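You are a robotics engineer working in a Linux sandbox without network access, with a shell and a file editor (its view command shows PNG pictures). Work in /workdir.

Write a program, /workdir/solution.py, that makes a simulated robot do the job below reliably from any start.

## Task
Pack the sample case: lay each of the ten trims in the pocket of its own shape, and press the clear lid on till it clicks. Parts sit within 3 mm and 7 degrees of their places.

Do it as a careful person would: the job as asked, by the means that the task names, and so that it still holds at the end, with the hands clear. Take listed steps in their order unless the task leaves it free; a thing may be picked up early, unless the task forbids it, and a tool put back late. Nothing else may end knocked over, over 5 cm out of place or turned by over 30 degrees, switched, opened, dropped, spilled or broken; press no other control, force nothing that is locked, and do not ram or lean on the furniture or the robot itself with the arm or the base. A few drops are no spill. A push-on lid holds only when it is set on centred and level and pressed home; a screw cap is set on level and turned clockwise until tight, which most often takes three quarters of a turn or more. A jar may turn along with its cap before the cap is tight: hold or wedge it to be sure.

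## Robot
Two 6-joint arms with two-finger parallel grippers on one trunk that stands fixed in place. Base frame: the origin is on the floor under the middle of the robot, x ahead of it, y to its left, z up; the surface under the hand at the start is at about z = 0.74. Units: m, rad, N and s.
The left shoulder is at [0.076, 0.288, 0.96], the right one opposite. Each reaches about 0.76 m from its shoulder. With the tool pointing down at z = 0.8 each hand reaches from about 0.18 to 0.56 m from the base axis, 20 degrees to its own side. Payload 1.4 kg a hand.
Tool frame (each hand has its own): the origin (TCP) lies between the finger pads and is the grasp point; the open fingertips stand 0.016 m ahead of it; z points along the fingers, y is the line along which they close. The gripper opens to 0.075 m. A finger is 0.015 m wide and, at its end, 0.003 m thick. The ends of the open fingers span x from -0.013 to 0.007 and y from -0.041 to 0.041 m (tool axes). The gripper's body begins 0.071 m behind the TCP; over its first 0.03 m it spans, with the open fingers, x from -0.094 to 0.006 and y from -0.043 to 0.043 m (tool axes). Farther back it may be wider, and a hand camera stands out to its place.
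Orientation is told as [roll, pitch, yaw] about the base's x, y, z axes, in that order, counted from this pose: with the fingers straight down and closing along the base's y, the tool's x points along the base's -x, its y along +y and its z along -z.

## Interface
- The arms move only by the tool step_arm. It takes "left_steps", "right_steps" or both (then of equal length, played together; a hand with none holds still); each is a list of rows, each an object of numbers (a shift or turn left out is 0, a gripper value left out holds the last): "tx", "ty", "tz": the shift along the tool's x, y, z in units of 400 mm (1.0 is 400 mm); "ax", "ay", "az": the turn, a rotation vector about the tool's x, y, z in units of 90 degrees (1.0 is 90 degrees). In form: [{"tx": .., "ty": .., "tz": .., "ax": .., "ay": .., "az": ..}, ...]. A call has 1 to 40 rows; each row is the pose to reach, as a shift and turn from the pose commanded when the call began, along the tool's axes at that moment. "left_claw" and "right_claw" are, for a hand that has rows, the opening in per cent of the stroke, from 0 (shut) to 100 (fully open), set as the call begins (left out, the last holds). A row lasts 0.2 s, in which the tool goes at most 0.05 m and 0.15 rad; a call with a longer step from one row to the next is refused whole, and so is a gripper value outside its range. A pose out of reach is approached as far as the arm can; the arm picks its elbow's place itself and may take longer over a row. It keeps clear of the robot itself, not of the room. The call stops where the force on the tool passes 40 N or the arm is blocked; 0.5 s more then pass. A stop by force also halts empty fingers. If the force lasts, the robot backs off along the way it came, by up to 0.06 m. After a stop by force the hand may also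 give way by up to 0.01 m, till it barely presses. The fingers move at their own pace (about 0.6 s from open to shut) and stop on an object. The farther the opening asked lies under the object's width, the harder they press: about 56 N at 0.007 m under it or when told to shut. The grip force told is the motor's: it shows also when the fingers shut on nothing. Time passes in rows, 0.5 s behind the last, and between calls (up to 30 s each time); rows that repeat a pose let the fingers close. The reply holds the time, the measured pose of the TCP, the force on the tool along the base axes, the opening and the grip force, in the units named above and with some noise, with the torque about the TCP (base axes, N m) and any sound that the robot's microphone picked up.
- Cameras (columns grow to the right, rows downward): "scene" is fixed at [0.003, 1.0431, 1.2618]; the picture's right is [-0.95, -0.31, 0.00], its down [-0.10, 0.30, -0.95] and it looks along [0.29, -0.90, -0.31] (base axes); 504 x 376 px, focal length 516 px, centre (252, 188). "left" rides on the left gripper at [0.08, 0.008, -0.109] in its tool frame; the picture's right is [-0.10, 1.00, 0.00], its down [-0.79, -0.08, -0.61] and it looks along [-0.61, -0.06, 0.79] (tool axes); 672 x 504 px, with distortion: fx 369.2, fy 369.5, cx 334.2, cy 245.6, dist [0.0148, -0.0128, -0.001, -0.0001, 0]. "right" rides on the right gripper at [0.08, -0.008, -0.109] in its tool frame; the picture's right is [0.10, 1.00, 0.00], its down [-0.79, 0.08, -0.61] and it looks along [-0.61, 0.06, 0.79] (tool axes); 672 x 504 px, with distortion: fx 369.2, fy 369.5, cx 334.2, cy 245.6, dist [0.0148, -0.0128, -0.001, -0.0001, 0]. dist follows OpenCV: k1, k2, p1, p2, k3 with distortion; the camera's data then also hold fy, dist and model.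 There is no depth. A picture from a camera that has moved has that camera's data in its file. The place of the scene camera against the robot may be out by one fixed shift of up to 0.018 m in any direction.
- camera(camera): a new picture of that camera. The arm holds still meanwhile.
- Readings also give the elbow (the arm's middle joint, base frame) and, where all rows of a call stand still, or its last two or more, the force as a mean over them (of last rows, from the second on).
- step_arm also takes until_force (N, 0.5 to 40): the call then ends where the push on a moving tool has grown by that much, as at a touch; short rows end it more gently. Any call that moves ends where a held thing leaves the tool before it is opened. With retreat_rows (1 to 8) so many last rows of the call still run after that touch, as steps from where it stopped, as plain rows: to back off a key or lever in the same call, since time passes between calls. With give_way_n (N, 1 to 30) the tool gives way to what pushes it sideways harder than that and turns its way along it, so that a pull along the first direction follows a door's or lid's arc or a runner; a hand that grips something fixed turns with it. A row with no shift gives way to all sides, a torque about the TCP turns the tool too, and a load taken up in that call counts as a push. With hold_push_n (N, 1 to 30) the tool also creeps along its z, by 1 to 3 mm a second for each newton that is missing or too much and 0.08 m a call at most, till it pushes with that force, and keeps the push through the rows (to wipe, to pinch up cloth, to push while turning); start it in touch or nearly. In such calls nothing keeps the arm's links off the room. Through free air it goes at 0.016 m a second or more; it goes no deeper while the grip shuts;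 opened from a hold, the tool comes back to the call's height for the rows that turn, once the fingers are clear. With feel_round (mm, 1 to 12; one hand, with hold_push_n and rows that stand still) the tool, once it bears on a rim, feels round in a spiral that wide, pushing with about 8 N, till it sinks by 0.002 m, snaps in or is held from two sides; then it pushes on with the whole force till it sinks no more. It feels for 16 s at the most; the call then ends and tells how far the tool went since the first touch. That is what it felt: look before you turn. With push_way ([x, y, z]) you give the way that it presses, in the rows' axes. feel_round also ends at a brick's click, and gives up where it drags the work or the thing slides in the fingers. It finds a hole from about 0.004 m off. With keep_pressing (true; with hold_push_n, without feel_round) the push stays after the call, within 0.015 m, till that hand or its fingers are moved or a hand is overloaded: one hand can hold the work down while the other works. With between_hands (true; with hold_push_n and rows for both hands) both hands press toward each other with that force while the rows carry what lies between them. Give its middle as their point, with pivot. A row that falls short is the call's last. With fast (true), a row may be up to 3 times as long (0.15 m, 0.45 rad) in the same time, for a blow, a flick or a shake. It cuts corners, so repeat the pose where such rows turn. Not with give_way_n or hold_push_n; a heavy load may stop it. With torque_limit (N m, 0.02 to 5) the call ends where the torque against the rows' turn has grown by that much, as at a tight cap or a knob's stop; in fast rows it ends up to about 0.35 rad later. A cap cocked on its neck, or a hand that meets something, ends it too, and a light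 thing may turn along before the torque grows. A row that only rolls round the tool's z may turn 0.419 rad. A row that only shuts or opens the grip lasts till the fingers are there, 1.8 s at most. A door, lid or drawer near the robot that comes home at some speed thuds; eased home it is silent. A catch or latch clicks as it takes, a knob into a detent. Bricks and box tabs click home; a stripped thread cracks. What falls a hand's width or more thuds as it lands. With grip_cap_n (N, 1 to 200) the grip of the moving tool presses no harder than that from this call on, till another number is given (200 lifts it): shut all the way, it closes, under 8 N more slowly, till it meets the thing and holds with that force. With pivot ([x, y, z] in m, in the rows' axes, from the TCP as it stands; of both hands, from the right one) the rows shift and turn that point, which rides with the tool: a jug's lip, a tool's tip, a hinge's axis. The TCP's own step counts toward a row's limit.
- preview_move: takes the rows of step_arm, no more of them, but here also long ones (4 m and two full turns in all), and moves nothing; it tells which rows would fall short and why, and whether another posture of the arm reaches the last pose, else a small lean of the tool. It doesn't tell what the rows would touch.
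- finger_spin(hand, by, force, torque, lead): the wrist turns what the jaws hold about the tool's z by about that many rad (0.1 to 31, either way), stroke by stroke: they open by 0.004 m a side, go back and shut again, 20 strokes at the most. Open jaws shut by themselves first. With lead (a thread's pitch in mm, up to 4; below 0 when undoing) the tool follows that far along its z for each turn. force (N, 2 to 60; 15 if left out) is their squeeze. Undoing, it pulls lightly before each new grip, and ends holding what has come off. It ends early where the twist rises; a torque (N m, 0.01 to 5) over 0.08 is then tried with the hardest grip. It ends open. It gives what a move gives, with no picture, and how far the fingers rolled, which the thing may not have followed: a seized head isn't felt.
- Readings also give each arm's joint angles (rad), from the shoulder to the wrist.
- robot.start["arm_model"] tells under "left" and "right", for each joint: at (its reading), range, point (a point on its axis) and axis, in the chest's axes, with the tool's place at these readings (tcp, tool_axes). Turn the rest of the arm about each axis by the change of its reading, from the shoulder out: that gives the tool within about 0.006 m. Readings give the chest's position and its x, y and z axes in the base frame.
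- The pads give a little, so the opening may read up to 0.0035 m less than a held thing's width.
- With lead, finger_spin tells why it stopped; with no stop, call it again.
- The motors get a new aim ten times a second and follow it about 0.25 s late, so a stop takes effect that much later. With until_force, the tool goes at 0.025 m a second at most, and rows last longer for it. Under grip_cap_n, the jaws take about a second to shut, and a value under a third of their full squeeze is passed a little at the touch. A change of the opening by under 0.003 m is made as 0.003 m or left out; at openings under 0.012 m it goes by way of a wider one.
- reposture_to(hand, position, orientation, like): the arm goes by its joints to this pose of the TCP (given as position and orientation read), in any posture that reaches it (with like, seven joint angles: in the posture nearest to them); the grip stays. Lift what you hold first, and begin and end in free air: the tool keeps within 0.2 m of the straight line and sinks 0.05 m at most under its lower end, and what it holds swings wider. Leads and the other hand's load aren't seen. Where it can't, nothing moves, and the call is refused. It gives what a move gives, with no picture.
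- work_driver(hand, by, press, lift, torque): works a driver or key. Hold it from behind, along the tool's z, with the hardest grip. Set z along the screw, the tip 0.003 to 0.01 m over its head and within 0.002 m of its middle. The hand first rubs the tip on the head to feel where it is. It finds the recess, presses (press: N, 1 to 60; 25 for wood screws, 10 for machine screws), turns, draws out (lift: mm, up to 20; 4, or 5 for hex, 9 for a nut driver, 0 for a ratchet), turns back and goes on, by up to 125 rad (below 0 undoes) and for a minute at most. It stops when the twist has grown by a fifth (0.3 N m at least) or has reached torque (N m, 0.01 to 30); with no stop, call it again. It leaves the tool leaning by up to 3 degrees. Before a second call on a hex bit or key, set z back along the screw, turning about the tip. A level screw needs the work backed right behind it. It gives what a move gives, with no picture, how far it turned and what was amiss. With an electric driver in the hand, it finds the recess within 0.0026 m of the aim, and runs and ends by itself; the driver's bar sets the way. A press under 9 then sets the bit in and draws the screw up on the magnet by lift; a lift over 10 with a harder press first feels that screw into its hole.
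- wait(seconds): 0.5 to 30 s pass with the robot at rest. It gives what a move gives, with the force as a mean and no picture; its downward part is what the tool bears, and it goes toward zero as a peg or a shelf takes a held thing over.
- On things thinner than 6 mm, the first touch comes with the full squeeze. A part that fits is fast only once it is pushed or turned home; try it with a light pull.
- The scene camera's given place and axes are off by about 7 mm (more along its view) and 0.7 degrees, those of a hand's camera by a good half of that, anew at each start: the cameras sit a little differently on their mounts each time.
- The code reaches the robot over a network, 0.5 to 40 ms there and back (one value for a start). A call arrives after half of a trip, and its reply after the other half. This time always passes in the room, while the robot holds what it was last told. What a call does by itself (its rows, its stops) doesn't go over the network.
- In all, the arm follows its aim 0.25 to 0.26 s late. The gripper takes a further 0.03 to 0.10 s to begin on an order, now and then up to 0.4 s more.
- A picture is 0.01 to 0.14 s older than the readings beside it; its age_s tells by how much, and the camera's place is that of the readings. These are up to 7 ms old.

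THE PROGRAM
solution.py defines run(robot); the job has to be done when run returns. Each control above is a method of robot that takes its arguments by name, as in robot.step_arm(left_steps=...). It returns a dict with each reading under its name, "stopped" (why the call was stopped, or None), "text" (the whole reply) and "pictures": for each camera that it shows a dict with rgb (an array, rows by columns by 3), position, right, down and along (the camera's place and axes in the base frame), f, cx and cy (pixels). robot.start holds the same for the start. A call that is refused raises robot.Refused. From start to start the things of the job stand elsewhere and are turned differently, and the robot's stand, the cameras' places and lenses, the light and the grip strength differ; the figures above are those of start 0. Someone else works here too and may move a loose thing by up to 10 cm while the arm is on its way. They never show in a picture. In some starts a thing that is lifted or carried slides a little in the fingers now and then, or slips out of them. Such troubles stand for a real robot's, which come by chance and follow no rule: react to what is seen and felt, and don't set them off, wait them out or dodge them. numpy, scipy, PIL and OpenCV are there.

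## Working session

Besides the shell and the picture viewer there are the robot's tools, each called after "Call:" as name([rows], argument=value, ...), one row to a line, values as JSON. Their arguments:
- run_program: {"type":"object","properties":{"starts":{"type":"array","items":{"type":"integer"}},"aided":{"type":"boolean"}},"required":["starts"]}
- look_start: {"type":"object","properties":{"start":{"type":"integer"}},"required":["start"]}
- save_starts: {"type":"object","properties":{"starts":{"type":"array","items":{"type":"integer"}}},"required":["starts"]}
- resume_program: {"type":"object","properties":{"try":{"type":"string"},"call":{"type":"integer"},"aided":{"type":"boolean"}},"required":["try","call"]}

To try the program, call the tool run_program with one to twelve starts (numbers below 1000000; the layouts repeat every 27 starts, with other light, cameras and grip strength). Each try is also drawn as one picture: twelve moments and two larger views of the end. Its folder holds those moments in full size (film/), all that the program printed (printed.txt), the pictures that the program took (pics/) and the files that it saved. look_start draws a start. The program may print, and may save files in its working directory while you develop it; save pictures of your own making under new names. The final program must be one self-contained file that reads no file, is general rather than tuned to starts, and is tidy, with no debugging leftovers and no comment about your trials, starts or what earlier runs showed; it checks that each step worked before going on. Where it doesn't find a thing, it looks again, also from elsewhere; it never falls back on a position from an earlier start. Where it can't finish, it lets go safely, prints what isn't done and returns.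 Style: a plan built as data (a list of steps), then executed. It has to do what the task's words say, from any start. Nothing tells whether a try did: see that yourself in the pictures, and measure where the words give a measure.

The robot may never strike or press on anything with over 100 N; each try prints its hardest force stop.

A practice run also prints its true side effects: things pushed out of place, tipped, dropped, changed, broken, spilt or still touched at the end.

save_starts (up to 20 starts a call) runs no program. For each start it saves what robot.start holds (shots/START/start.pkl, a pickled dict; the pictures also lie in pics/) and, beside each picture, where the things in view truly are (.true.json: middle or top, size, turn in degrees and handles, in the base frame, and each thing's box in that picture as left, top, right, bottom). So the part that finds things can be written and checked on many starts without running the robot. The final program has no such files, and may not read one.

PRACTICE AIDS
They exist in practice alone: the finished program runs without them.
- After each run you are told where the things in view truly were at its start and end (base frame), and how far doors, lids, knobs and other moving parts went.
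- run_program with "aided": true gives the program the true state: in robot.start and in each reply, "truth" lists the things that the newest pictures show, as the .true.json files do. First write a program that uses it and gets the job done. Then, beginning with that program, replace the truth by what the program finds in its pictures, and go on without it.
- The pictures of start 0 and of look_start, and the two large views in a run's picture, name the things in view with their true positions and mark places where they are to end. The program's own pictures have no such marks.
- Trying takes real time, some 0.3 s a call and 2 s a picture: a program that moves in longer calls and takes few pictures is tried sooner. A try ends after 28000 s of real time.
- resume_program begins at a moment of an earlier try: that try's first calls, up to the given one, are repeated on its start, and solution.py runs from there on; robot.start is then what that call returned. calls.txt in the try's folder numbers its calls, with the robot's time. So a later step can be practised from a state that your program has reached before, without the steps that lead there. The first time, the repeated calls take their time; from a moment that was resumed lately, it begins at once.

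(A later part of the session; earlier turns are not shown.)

Call:
run_program(starts=[379,381,382,384,386,387,388,390,391])

```text
start 379: the program ran to its end; ended at 888 s after 621 calls; force stops 0; side effects: none; picture: runs/046_start379/film.png
truly, at the start (base frame, m): sample case middle [0.377, 0.015, 0.75], turned -91.0 degrees; strap buckle middle [0.504, 0.153, 0.746], turned -158.0 degrees; round ring middle [0.321, -0.2, 0.745], turned -160.0 degrees; wedge cord lock middle [0.466, -0.182, 0.746], turned 111.0 degrees; strap slider middle [0.488, -0.002, 0.745], turned -109.0 degrees; triangle ring middle [0.251, -0.181, 0.745], turned 138.0 degrees; oval cord lock middle [0.245, 0.142, 0.746], turned 122.0 degrees; strap hook middle [0.514, -0.102, 0.745], turned -114.0 degrees; half-round ring middle [0.644, 0.193, 0.745], turned -92.0 degrees; ladder lock middle [0.683, -0.275, 0.745], turned -7.0 degrees; bell cord end middle [0.569, 0.261, 0.747], turned -81.0 degrees; sample case lid middle [0.706, -0.069, 0.764], turned 62.0 degrees; toggle spring middle [0.33, 0.436, 0.753], turned -90.0 degrees; toggle spring middle [0.33, 0.472, 0.753], turned -90.0 degrees; green toggle button middle [0.326, 0.349, 0.759], turned -90.0 degrees; toggle spring middle [0.33, 0.508, 0.753], turned -90.0 degrees
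truly, at the end (base frame, m): sample case middle [0.377, 0.015, 0.75], turned -91.0 degrees; strap buckle middle [0.409, 0.115, 0.762], turned -91.0 degrees; round ring middle [0.407, 0.063, 0.761], turned 41.0 degrees; wedge cord lock middle [0.407, 0.014, 0.762], turned -90.0 degrees; strap slider middle [0.405, -0.037, 0.761], turned -91.0 degrees; triangle ring middle [0.407, -0.087, 0.761], turned -91.0 degrees; oval cord lock middle [0.348, 0.116, 0.762], turned 89.0 degrees; strap hook middle [0.345, 0.065, 0.761], turned -91.0 degrees; half-round ring middle [0.345, 0.016, 0.761], turned -92.0 degrees; ladder lock middle [0.345, -0.034, 0.761], turned -91.0 degrees; bell cord end middle [0.343, -0.085, 0.763], turned -90.0 degrees; sample case lid middle [0.377, 0.015, 0.776], turned 89.0 degrees; toggle spring middle [0.33, 0.508, 0.753], turned -90.0 degrees; toggle spring middle [0.33, 0.472, 0.753], turned -90.0 degrees; rotor middle [0.308, -0.501, 0.747], turned -70.0 degrees; small thumb nut middle [0.308, -0.565, 0.747], turned -90.0 degrees
the case is packed and closed

start 381: the program ran to its end; ended at 791 s after 552 calls; force stops 0; side effects: none; picture: runs/046_start381/film.png
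truly, at the start (base frame, m): sample case middle [0.404, 0.079, 0.75], turned -87.0 degrees; strap buckle middle [0.579, 0.252, 0.746], turned -147.0 degrees; round ring middle [0.334, -0.215, 0.745], turned 169.0 degrees; wedge cord lock middle [0.403, -0.215, 0.746], turned 16.0 degrees; strap slider middle [0.68, 0.192, 0.745], turned 178.0 degrees; triangle ring middle [0.421, -0.12, 0.745], turned -96.0 degrees; oval cord lock middle [0.307, 0.332, 0.746], turned 46.0 degrees; strap hook middle [0.632, -0.195, 0.745], turned -131.0 degrees; half-round ring middle [0.537, 0.146, 0.745], turned 149.0 degrees; ladder lock middle [0.501, -0.142, 0.745], turned -72.0 degrees; bell cord end middle [0.524, 0.262, 0.747], turned -164.0 degrees; sample case lid middle [0.724, 0.041, 0.764], turned 12.0 degrees; toggle spring middle [0.38, 0.522, 0.753], turned -90.0 degrees; toggle spring middle [0.38, 0.558, 0.753], turned -90.0 degrees; toggle spring middle [0.38, 0.486, 0.753], turned -90.0 degrees; spring holder middle [0.38, 0.54, 0.744], turned -90.0 degrees
truly, at the end (base frame, m): sample case middle [0.404, 0.079, 0.75], turned -87.0 degrees; strap buckle middle [0.429, 0.182, 0.762], turned -87.0 degrees; round ring middle [0.434, 0.131, 0.761], turned -129.0 degrees; wedge cord lock middle [0.435, 0.081, 0.762], turned -87.0 degrees; strap slider middle [0.437, 0.031, 0.761], turned 94.0 degrees; triangle ring middle [0.44, -0.02, 0.761], turned -87.0 degrees; oval cord lock middle [0.369, 0.177, 0.762], turned -87.0 degrees; strap hook middle [0.369, 0.129, 0.761], turned -87.0 degrees; half-round ring middle [0.372, 0.078, 0.761], turned -87.0 degrees; ladder lock middle [0.375, 0.027, 0.761], turned -87.0 degrees; bell cord end middle [0.377, -0.023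, 0.763], turned -88.0 degrees; sample case lid middle [0.404, 0.079, 0.776], turned 93.0 degrees; small thumb nut middle [0.358, -0.515, 0.747], turned -90.0 degrees; green toggle button middle [0.376, 0.399, 0.759], turned -90.0 degrees; rotor middle [0.358, -0.451, 0.747], turned -70.0 degrees; spring holder middle [0.38, 0.54, 0.744], turned -90.0 degrees
the case is packed and closed

start 382: the program ran to its end; ended at 956 s after 654 calls; force stops 0; side effects: none; picture: runs/046_start382/film.png
truly, at the start (base frame, m): sample case middle [0.356, 0.076, 0.75], turned -76.0 degrees; strap buckle middle [0.324, 0.28, 0.746], turned -158.0 degrees; round ring middle [0.36, -0.168, 0.745], turned -90.0 degrees; wedge cord lock middle [0.67, 0.014, 0.746], turned 155.0 degrees; strap slider middle [0.519, 0.149, 0.745], turned -73.0 degrees; triangle ring middle [0.457, -0.117, 0.745], turned 91.0 degrees; oval cord lock middle [0.26, 0.311, 0.746], turned 102.0 degrees; strap hook middle [0.31, -0.167, 0.745], turned -179.0 degrees; half-round ring middle [0.578, 0.222, 0.745], turned 172.0 degrees; ladder lock middle [0.631, -0.198, 0.745], turned 79.0 degrees; bell cord end middle [0.571, 0.129, 0.747], turned -115.0 degrees; sample case lid middle [0.559, -0.031, 0.764], turned -90.0 degrees; drum hood middle [0.335, -0.287, 0.75], turned -90.0 degrees; red toggle button middle [0.326, 0.351, 0.759], turned -90.0 degrees; baffle ring middle [0.43, -0.31, 0.749], turned -90.0 degrees; blue toggle button middle [0.374, 0.351, 0.759], turned -90.0 degrees
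truly, at the end (base frame, m): sample case middle [0.356, 0.076, 0.75], turned -76.0 degrees; strap buckle middle [0.362, 0.182, 0.762], turned -76.0 degrees; round ring middle [0.375, 0.131, 0.761], turned 111.0 degrees; wedge cord lock middle [0.386, 0.083, 0.762], turned -76.0 degrees; strap slider middle [0.397, 0.036, 0.761], turned -75.0 degrees; triangle ring middle [0.412, -0.013, 0.761], turned -76.0 degrees; oval cord lock middle [0.302, 0.167, 0.762], turned 104.0 degrees; strap hook middle [0.314, 0.116, 0.761], turned -76.0 degrees; half-round ring middle [0.325, 0.069, 0.761], turned -76.0 degrees; sample case lid middle [0.356, 0.076, 0.776], turned 104.0 degrees; small thumb nut middle [0.308, -0.515, 0.747], turned -90.0 degrees; spring holder middle [0.33, 0.54, 0.744], turned -90.0 degrees; green toggle button middle [0.326, 0.399, 0.759], turned -90.0 degrees; rotor middle [0.308, -0.451, 0.747], turned -70.0 degrees; yellow toggle button middle [0.374, 0.399, 0.759], turned -90.0 degrees; red toggle button middle [0.326, 0.351, 0.759], turned -90.0 degrees
press the lid on: a pose is out of reach
the case is packed and closed

start 384: the program ran to its end; ended at 921 s after 647 calls; force stops 0; side effects: none; picture: runs/046_start384/film.png
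truly, at the start (base frame, m): sample case middle [0.256, 0.121, 0.75], turned 91.0 degrees; strap buckle middle [0.459, 0.314, 0.746], turned 2.0 degrees; round ring middle [0.337, -0.059, 0.745], turned -79.0 degrees; wedge cord lock middle [0.502, -0.169, 0.746], turned 24.0 degrees; strap slider middle [0.342, 0.294, 0.745], turned -117.0 degrees; triangle ring middle [0.267, -0.073, 0.745], turned -77.0 degrees; oval cord lock middle [0.395, 0.286, 0.746], turned -168.0 degrees; strap hook middle [0.47, -0.077, 0.745], turned 44.0 degrees; half-round ring middle [0.618, -0.006, 0.745], turned -31.0 degrees; ladder lock middle [0.621, -0.112, 0.745], turned -149.0 degrees; bell cord end middle [0.386, 0.2, 0.747], turned -18.0 degrees; sample case lid middle [0.494, 0.114, 0.764], turned -90.0 degrees; small thumb nut middle [0.258, -0.465, 0.747], turned -90.0 degrees; rotor middle [0.258, -0.401, 0.747], turned -70.0 degrees; separator base middle [0.395, -0.455, 0.779], turned -90.0 degrees; floor disc middle [0.252, -0.323, 0.745], turned -90.0 degrees
truly, at the end (base frame, m): sample case middle [0.256, 0.121, 0.75], turned 91.0 degrees; strap buckle middle [0.225, 0.021, 0.762], turned 91.0 degrees; round ring middle [0.227, 0.07, 0.761], turned -160.0 degrees; wedge cord lock middle [0.224, 0.122, 0.762], turned 90.0 degrees; strap slider middle [0.224, 0.171, 0.761], turned -89.0 degrees; triangle ring middle [0.22, 0.22, 0.761], turned 91.0 degrees; oval cord lock middle [0.288, 0.023, 0.762], turned 87.0 degrees; strap hook middle [0.288, 0.072, 0.761], turned 90.0 degrees; half-round ring middle [0.288, 0.122, 0.761], turned 91.0 degrees; ladder lock middle [0.284, 0.171, 0.761], turned 91.0 degrees; bell cord end middle [0.284, 0.222, 0.763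], turned 90.0 degrees; sample case lid middle [0.256, 0.121, 0.776], turned -89.0 degrees; green toggle button middle [0.276, 0.449, 0.759], turned -90.0 degrees; yellow toggle button middle [0.324, 0.449, 0.759], turned -90.0 degrees; red toggle button middle [0.276, 0.401, 0.759], turned -90.0 degrees; small thumb nut middle [0.258, -0.465, 0.747], turned -90.0 degrees
the case is packed and closed

start 386: the program ran to its end; ended at 1012 s after 693 calls; force stops 0; side effects: none; picture: runs/046_start386/film.png
truly, at the start (base frame, m): sample case middle [0.28, 0.04, 0.75], turned -90.0 degrees; strap buckle middle [0.427, 0.289, 0.746], turned -42.0 degrees; round ring middle [0.408, -0.206, 0.745], turned -10.0 degrees; wedge cord lock middle [0.567, -0.227, 0.746], turned 161.0 degrees; strap slider middle [0.264, 0.221, 0.745], turned -99.0 degrees; triangle ring middle [0.277, -0.155, 0.745], turned 44.0 degrees; oval cord lock middle [0.338, 0.273, 0.746], turned -32.0 degrees; strap hook middle [0.203, -0.157, 0.745], turned 43.0 degrees; half-round ring middle [0.201, 0.232, 0.745], turned 128.0 degrees; ladder lock middle [0.485, -0.111, 0.745], turned 111.0 degrees; bell cord end middle [0.542, 0.046, 0.747], turned 19.0 degrees; sample case lid middle [0.441, 0.079, 0.764], turned -91.0 degrees; drum hood middle [0.235, -0.287, 0.75], turned -90.0 degrees; baffle ring middle [0.33, -0.31, 0.749], turned -90.0 degrees; separator drum middle [0.421, -0.308, 0.776], turned -140.0 degrees; blue toggle button middle [0.274, 0.351, 0.759], turned -90.0 degrees
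truly, at the end (base frame, m): sample case middle [0.28, 0.04, 0.75], turned -90.0 degrees; strap buckle middle [0.311, 0.141, 0.762], turned -90.0 degrees; round ring middle [0.311, 0.089, 0.761], turned 60.0 degrees; wedge cord lock middle [0.311, 0.039, 0.762], turned -91.0 degrees; strap slider middle [0.311, -0.011, 0.761], turned -90.0 degrees; triangle ring middle [0.311, -0.06, 0.761], turned -90.0 degrees; oval cord lock middle [0.248, 0.141, 0.762], turned -90.0 degrees; strap hook middle [0.249, 0.09, 0.761], turned -90.0 degrees; half-round ring middle [0.248, 0.041, 0.761], turned -90.0 degrees; ladder lock middle [0.25, -0.011, 0.761], turned -91.0 degrees; bell cord end middle [0.249, -0.059, 0.763], turned -90.0 degrees; sample case lid middle [0.28, 0.04, 0.776], turned -90.0 degrees; toggle spring middle [0.23, 0.486, 0.753], turned -90.0 degrees; toggle spring middle [0.23, 0.522, 0.753], turned -90.0 degrees; separator base middle [0.345, -0.505, 0.779], turned -90.0 degrees; toggle spring middle [0.23, 0.558, 0.753], turned -90.0 degrees
lay the half-round ring in its pocket: the way is out of reach
lay the strap hook in its pocket: the strap hook was not gripped
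lay the strap hook in its pocket: the strap hook was not gripped
the case is packed and closed

start 387: the program ran to its end; ended at 862 s after 587 calls; force stops 0; side effects: none; picture: runs/046_start387/film.png
truly, at the start (base frame, m): sample case middle [0.343, 0.08, 0.75], turned -88.0 degrees; strap buckle middle [0.531, 0.288, 0.746], turned 78.0 degrees; round ring middle [0.211, 0.043, 0.745], turned -51.0 degrees; wedge cord lock middle [0.518, -0.153, 0.746], turned 15.0 degrees; strap slider middle [0.664, 0.18, 0.745], turned -52.0 degrees; triangle ring middle [0.308, -0.156, 0.745], turned 167.0 degrees; oval cord lock middle [0.274, 0.254, 0.746], turned 17.0 degrees; strap hook middle [0.665, 0.101, 0.745], turned 136.0 degrees; half-round ring middle [0.393, 0.365, 0.745], turned -80.0 degrees; ladder lock middle [0.637, -0.13, 0.745], turned 151.0 degrees; bell cord end middle [0.34, 0.298, 0.747], turned -104.0 degrees; sample case lid middle [0.502, 0.09, 0.764], turned -90.0 degrees; drum hood middle [0.285, -0.237, 0.75], turned -90.0 degrees; blue toggle button middle [0.324, 0.401, 0.759], turned -90.0 degrees; baffle ring middle [0.38, -0.26, 0.749], turned -90.0 degrees; red toggle button middle [0.276, 0.401, 0.759], turned -90.0 degrees
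truly, at the end (base frame, m): sample case middle [0.344, 0.08, 0.75], turned -88.0 degrees; strap buckle middle [0.371, 0.18, 0.762], turned -88.0 degrees; round ring middle [0.373, 0.132, 0.761], turned -101.0 degrees; wedge cord lock middle [0.375, 0.08, 0.762], turned -89.0 degrees; strap slider middle [0.377, 0.03, 0.761], turned -88.0 degrees; triangle ring middle [0.378, -0.02, 0.761], turned -88.0 degrees; oval cord lock middle [0.311, 0.18, 0.762], turned -88.0 degrees; strap hook middle [0.311, 0.129, 0.761], turned -88.0 degrees; half-round ring middle [0.314, 0.08, 0.761], turned -88.0 degrees; ladder lock middle [0.315, 0.029, 0.761], turned -88.0 degrees; bell cord end middle [0.316, -0.019, 0.763], turned -88.0 degrees; sample case lid middle [0.344, 0.08, 0.776], turned 92.0 degrees; green toggle button middle [0.276, 0.449, 0.759], turned -90.0 degrees; yellow toggle button middle [0.324, 0.449, 0.759], turned -90.0 degrees; red toggle button middle [0.276, 0.401, 0.759], turned -90.0 degrees; blue toggle button middle [0.324, 0.401, 0.759], turned -90.0 degrees
the case is packed and closed

start 388: the program ran to its end; ended at 905 s after 633 calls; force stops 0; side effects: none; picture: runs/046_start388/film.png
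truly, at the start (base frame, m): sample case middle [0.337, 0.088, 0.75], turned -90.0 degrees; strap buckle middle [0.337, 0.271, 0.746], turned 6.0 degrees; round ring middle [0.221, 0.021, 0.745], turned -81.0 degrees; wedge cord lock middle [0.325, -0.11, 0.746], turned 117.0 degrees; strap slider middle [0.249, 0.288, 0.745], turned 61.0 degrees; triangle ring middle [0.677, -0.178, 0.745], turned 64.0 degrees; oval cord lock middle [0.208, 0.112, 0.746], turned 68.0 degrees; strap hook middle [0.454, -0.084, 0.745], turned 24.0 degrees; half-round ring middle [0.519, 0.27, 0.745], turned 140.0 degrees; ladder lock middle [0.609, -0.11, 0.745], turned 127.0 degrees; bell cord end middle [0.637, 0.233, 0.747], turned -68.0 degrees; sample case lid middle [0.624, 0.085, 0.764], turned -175.0 degrees; baffle ring middle [0.38, -0.26, 0.749], turned -90.0 degrees; drum hood middle [0.285, -0.237, 0.75], turned -90.0 degrees; separator drum middle [0.471, -0.258, 0.776], turned -140.0 degrees; floor disc middle [0.252, -0.323, 0.745], turned -90.0 degrees
truly, at the end (base frame, m): sample case middle [0.337, 0.088, 0.75], turned -90.0 degrees; strap buckle middle [0.366, 0.188, 0.762], turned -89.0 degrees; round ring middle [0.366, 0.137, 0.761], turned -96.0 degrees; wedge cord lock middle [0.367, 0.088, 0.762], turned -92.0 degrees; strap slider middle [0.368, 0.037, 0.761], turned 90.0 degrees; triangle ring middle [0.371, -0.012, 0.761], turned -90.0 degrees; oval cord lock middle [0.304, 0.187, 0.762], turned 91.0 degrees; strap hook middle [0.304, 0.137, 0.761], turned -89.0 degrees; half-round ring middle [0.304, 0.087, 0.761], turned -90.0 degrees; ladder lock middle [0.307, 0.038, 0.761], turned -89.0 degrees; bell cord end middle [0.306, -0.013, 0.763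], turned -90.0 degrees; sample case lid middle [0.337, 0.088, 0.776], turned 90.0 degrees; green toggle button middle [0.276, 0.449, 0.759], turned -90.0 degrees; yellow toggle button middle [0.324, 0.449, 0.759], turned -90.0 degrees; toggle spring middle [0.28, 0.536, 0.753], turned -90.0 degrees; red toggle button middle [0.276, 0.401, 0.759], turned -90.0 degrees
lay the strap hook in its pocket: stopped in row 13 (right hand): the held thing left the tool; the commanded pose is now the measured one
lay the ladder lock in its pocket: the ladder lock is not where it was
the case is packed and closed

start 390: the program ran to its end; ended at 746 s after 541 calls; force stops 0; side effects: none; picture: runs/046_start390/film.png
truly, at the start (base frame, m): sample case middle [0.33, 0.09, 0.75], turned -90.0 degrees; strap buckle middle [0.352, 0.283, 0.746], turned 134.0 degrees; round ring middle [0.443, -0.146, 0.745], turned -153.0 degrees; wedge cord lock middle [0.205, 0.028, 0.746], turned -57.0 degrees; strap slider middle [0.435, -0.04, 0.745], turned 7.0 degrees; triangle ring middle [0.347, -0.085, 0.745], turned 79.0 degrees; oval cord lock middle [0.217, 0.092, 0.746], turned 31.0 degrees; strap hook middle [0.536, -0.007, 0.745], turned 171.0 degrees; half-round ring middle [0.454, 0.248, 0.745], turned -22.0 degrees; ladder lock middle [0.672, -0.044, 0.745], turned -19.0 degrees; bell cord end middle [0.442, 0.412, 0.747], turned 71.0 degrees; sample case lid middle [0.556, 0.132, 0.764], turned -5.0 degrees; drum hood middle [0.285, -0.237, 0.75], turned -90.0 degrees; baffle ring middle [0.38, -0.26, 0.749], turned -90.0 degrees; blue toggle button middle [0.324, 0.401, 0.759], turned -90.0 degrees; red toggle button middle [0.276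, 0.401, 0.759], turned -90.0 degrees
truly, at the end (base frame, m): sample case middle [0.33, 0.09, 0.75], turned -90.0 degrees; strap buckle middle [0.36, 0.189, 0.762], turned -90.0 degrees; round ring middle [0.362, 0.139, 0.761], turned 50.0 degrees; wedge cord lock middle [0.361, 0.089, 0.762], turned -90.0 degrees; strap slider middle [0.36, 0.04, 0.761], turned 90.0 degrees; triangle ring middle [0.362, -0.009, 0.761], turned -90.0 degrees; oval cord lock middle [0.298, 0.19, 0.762], turned -90.0 degrees; strap hook middle [0.299, 0.141, 0.761], turned -91.0 degrees; half-round ring middle [0.298, 0.09, 0.761], turned -90.0 degrees; ladder lock middle [0.299, 0.039, 0.761], turned -91.0 degrees; bell cord end middle [0.298, -0.01, 0.763], turned -91.0 degrees; sample case lid middle [0.33, 0.09, 0.776], turned -90.0 degrees; green toggle button middle [0.276, 0.449, 0.759], turned -90.0 degrees; yellow toggle button middle [0.324, 0.449, 0.759], turned -90.0 degrees; toggle spring middle [0.28, 0.536, 0.753], turned -90.0 degrees; red toggle button middle [0.276, 0.401, 0.759], turned -90.0 degrees
the case is packed and closed

start 391: the program ran to its end; ended at 947 s after 662 calls; force stops 0; side effects: none; picture: runs/046_start391/film.png
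truly, at the start (base frame, m): sample case middle [0.363, -0.091, 0.75], turned -93.0 degrees; strap buckle middle [0.479, 0.181, 0.746], turned -107.0 degrees; round ring middle [0.58, -0.282, 0.745], turned -74.0 degrees; wedge cord lock middle [0.263, -0.302, 0.746], turned 134.0 degrees; strap slider middle [0.436, -0.264, 0.745], turned -169.0 degrees; triangle ring middle [0.466, -0.317, 0.745], turned 152.0 degrees; oval cord lock middle [0.606, 0.194, 0.746], turned -95.0 degrees; strap hook middle [0.702, -0.203, 0.745], turned -56.0 degrees; half-round ring middle [0.503, -0.076, 0.745], turned 12.0 degrees; ladder lock middle [0.591, -0.212, 0.745], turned -49.0 degrees; bell cord end middle [0.321, 0.14, 0.747], turned -6.0 degrees; sample case lid middle [0.668, -0.004, 0.764], turned 98.0 degrees; red toggle button middle [0.326, 0.251, 0.759], turned -90.0 degrees; drum hood middle [0.335, -0.387, 0.75], turned -90.0 degrees; blue toggle button middle [0.374, 0.251, 0.759], turned -90.0 degrees; button holder middle [0.35, 0.275, 0.745], turned -90.0 degrees
truly, at the end (base frame, m): sample case middle [0.363, -0.091, 0.75], turned -93.0 degrees; strap buckle middle [0.398, 0.008, 0.762], turned -93.0 degrees; round ring middle [0.396, -0.041, 0.761], turned 155.0 degrees; wedge cord lock middle [0.395, -0.093, 0.762], turned -93.0 degrees; strap slider middle [0.391, -0.143, 0.761], turned -92.0 degrees; triangle ring middle [0.39, -0.193, 0.761], turned -92.0 degrees; oval cord lock middle [0.336, 0.01, 0.762], turned -93.0 degrees; strap hook middle [0.334, -0.04, 0.761], turned -93.0 degrees; half-round ring middle [0.332, -0.089, 0.761], turned -92.0 degrees; ladder lock middle [0.33, -0.141, 0.761], turned -93.0 degrees; sample case lid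 middle [0.363, -0.091, 0.776], turned -93.0 degrees; floor disc middle [0.302, -0.473, 0.745], turned -90.0 degrees; rotor middle [0.308, -0.551, 0.747], turned -70.0 degrees; small thumb nut middle [0.308, -0.615, 0.747], turned -90.0 degrees; drum hood middle [0.335, -0.387, 0.75], turned -90.0 degrees; baffle ring middle [0.43, -0.41, 0.749], turned -90.0 degrees
lay the triangle ring in its pocket: the triangle ring is not where it was
the case is packed and closed
```

```bash
cd /workdir && cmp solution.py out/final_046.py && echo same && ls runs | tail -12 && ls runs/046_start382/pics/*.png | sort -V | tail -20
```

```text
same
045_start360
045_start363
045_start369
046_start379
046_start381
046_start382
046_start384
046_start386
046_start387
046_start388
046_start390
046_start391
runs/046_start382/pics/586_right.png
runs/046_start382/pics/589_right.png
runs/046_start382/pics/597_left.png
runs/046_start382/pics/601_left.png
runs/046_start382/pics/604_left.png
runs/046_start382/pics/607_left.png
runs/046_start382/pics/613_right.png
runs/046_start382/pics/616_right.png
runs/046_start382/pics/619_right.png
runs/046_start382/pics/622_right.png
runs/046_start382/pics/633_left.png
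runs/046_start382/pics/636_left.png
runs/046_start382/pics/647_left.png
runs/046_start382/pics/657_left.png
runs/046_start382/pics/665_right.png
runs/046_start382/pics/668_right.png
runs/046_start382/pics/679_right.png
runs/046_start382/pics/683_right.png
runs/046_start382/pics/686_right.png
runs/046_start382/pics/699_right.png
```

```bash
cd /workdir && cat > dev/mont.py <<'EOF'
import sys, glob, re, cv2, numpy as np
run=sys.argv[1]; a=int(sys.argv[2]); b=int(sys.argv[3]); out=sys.argv[4]
fs=sorted(glob.glob(f'runs/{run}/pics/*.png'), key=lambda p:int(re.findall(r'(\d+)_',p.split('/')[-1])[0]))
fs=fs[a:b] if b else fs[a:]
ims=[]
for f in fs:
    im=cv2.resize(cv2.imread(f),(672,504))
    cv2.putText(im,f.split('/')[-1],(5,20),0,0.6,(0,0,255),2)
    ims.append(im)
while len(ims)%2: ims.append(np.zeros_like(ims[0]))
cv2.imwrite(out,np.vstack([np.hstack(ims[i:i+2]) for i in range(0,len(ims),2)]))
print(fs)
EOF
python dev/mont.py 046_start382 -18 -10 out/m382.png; python dev/mont.py 046_start391 -16 -12 out/m391.png; cat runs/046_start382/printed.txt; cat runs/046_start391/printed.txt
```

```text
['runs/046_start382/pics/597_left.png', 'runs/046_start382/pics/601_left.png', 'runs/046_start382/pics/604_left.png', 'runs/046_start382/pics/607_left.png', 'runs/046_start382/pics/613_right.png', 'runs/046_start382/pics/616_right.png', 'runs/046_start382/pics/619_right.png', 'runs/046_start382/pics/622_right.png']
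['runs/046_start391/pics/617_left.png', 'runs/046_start391/pics/620_left.png', 'runs/046_start391/pics/624_left.png', 'runs/046_start391/pics/627_left.png']
press the lid on: a pose is out of reach
the case is packed and closed
lay the triangle ring in its pocket: the triangle ring is not where it was
the case is packed and closed
```

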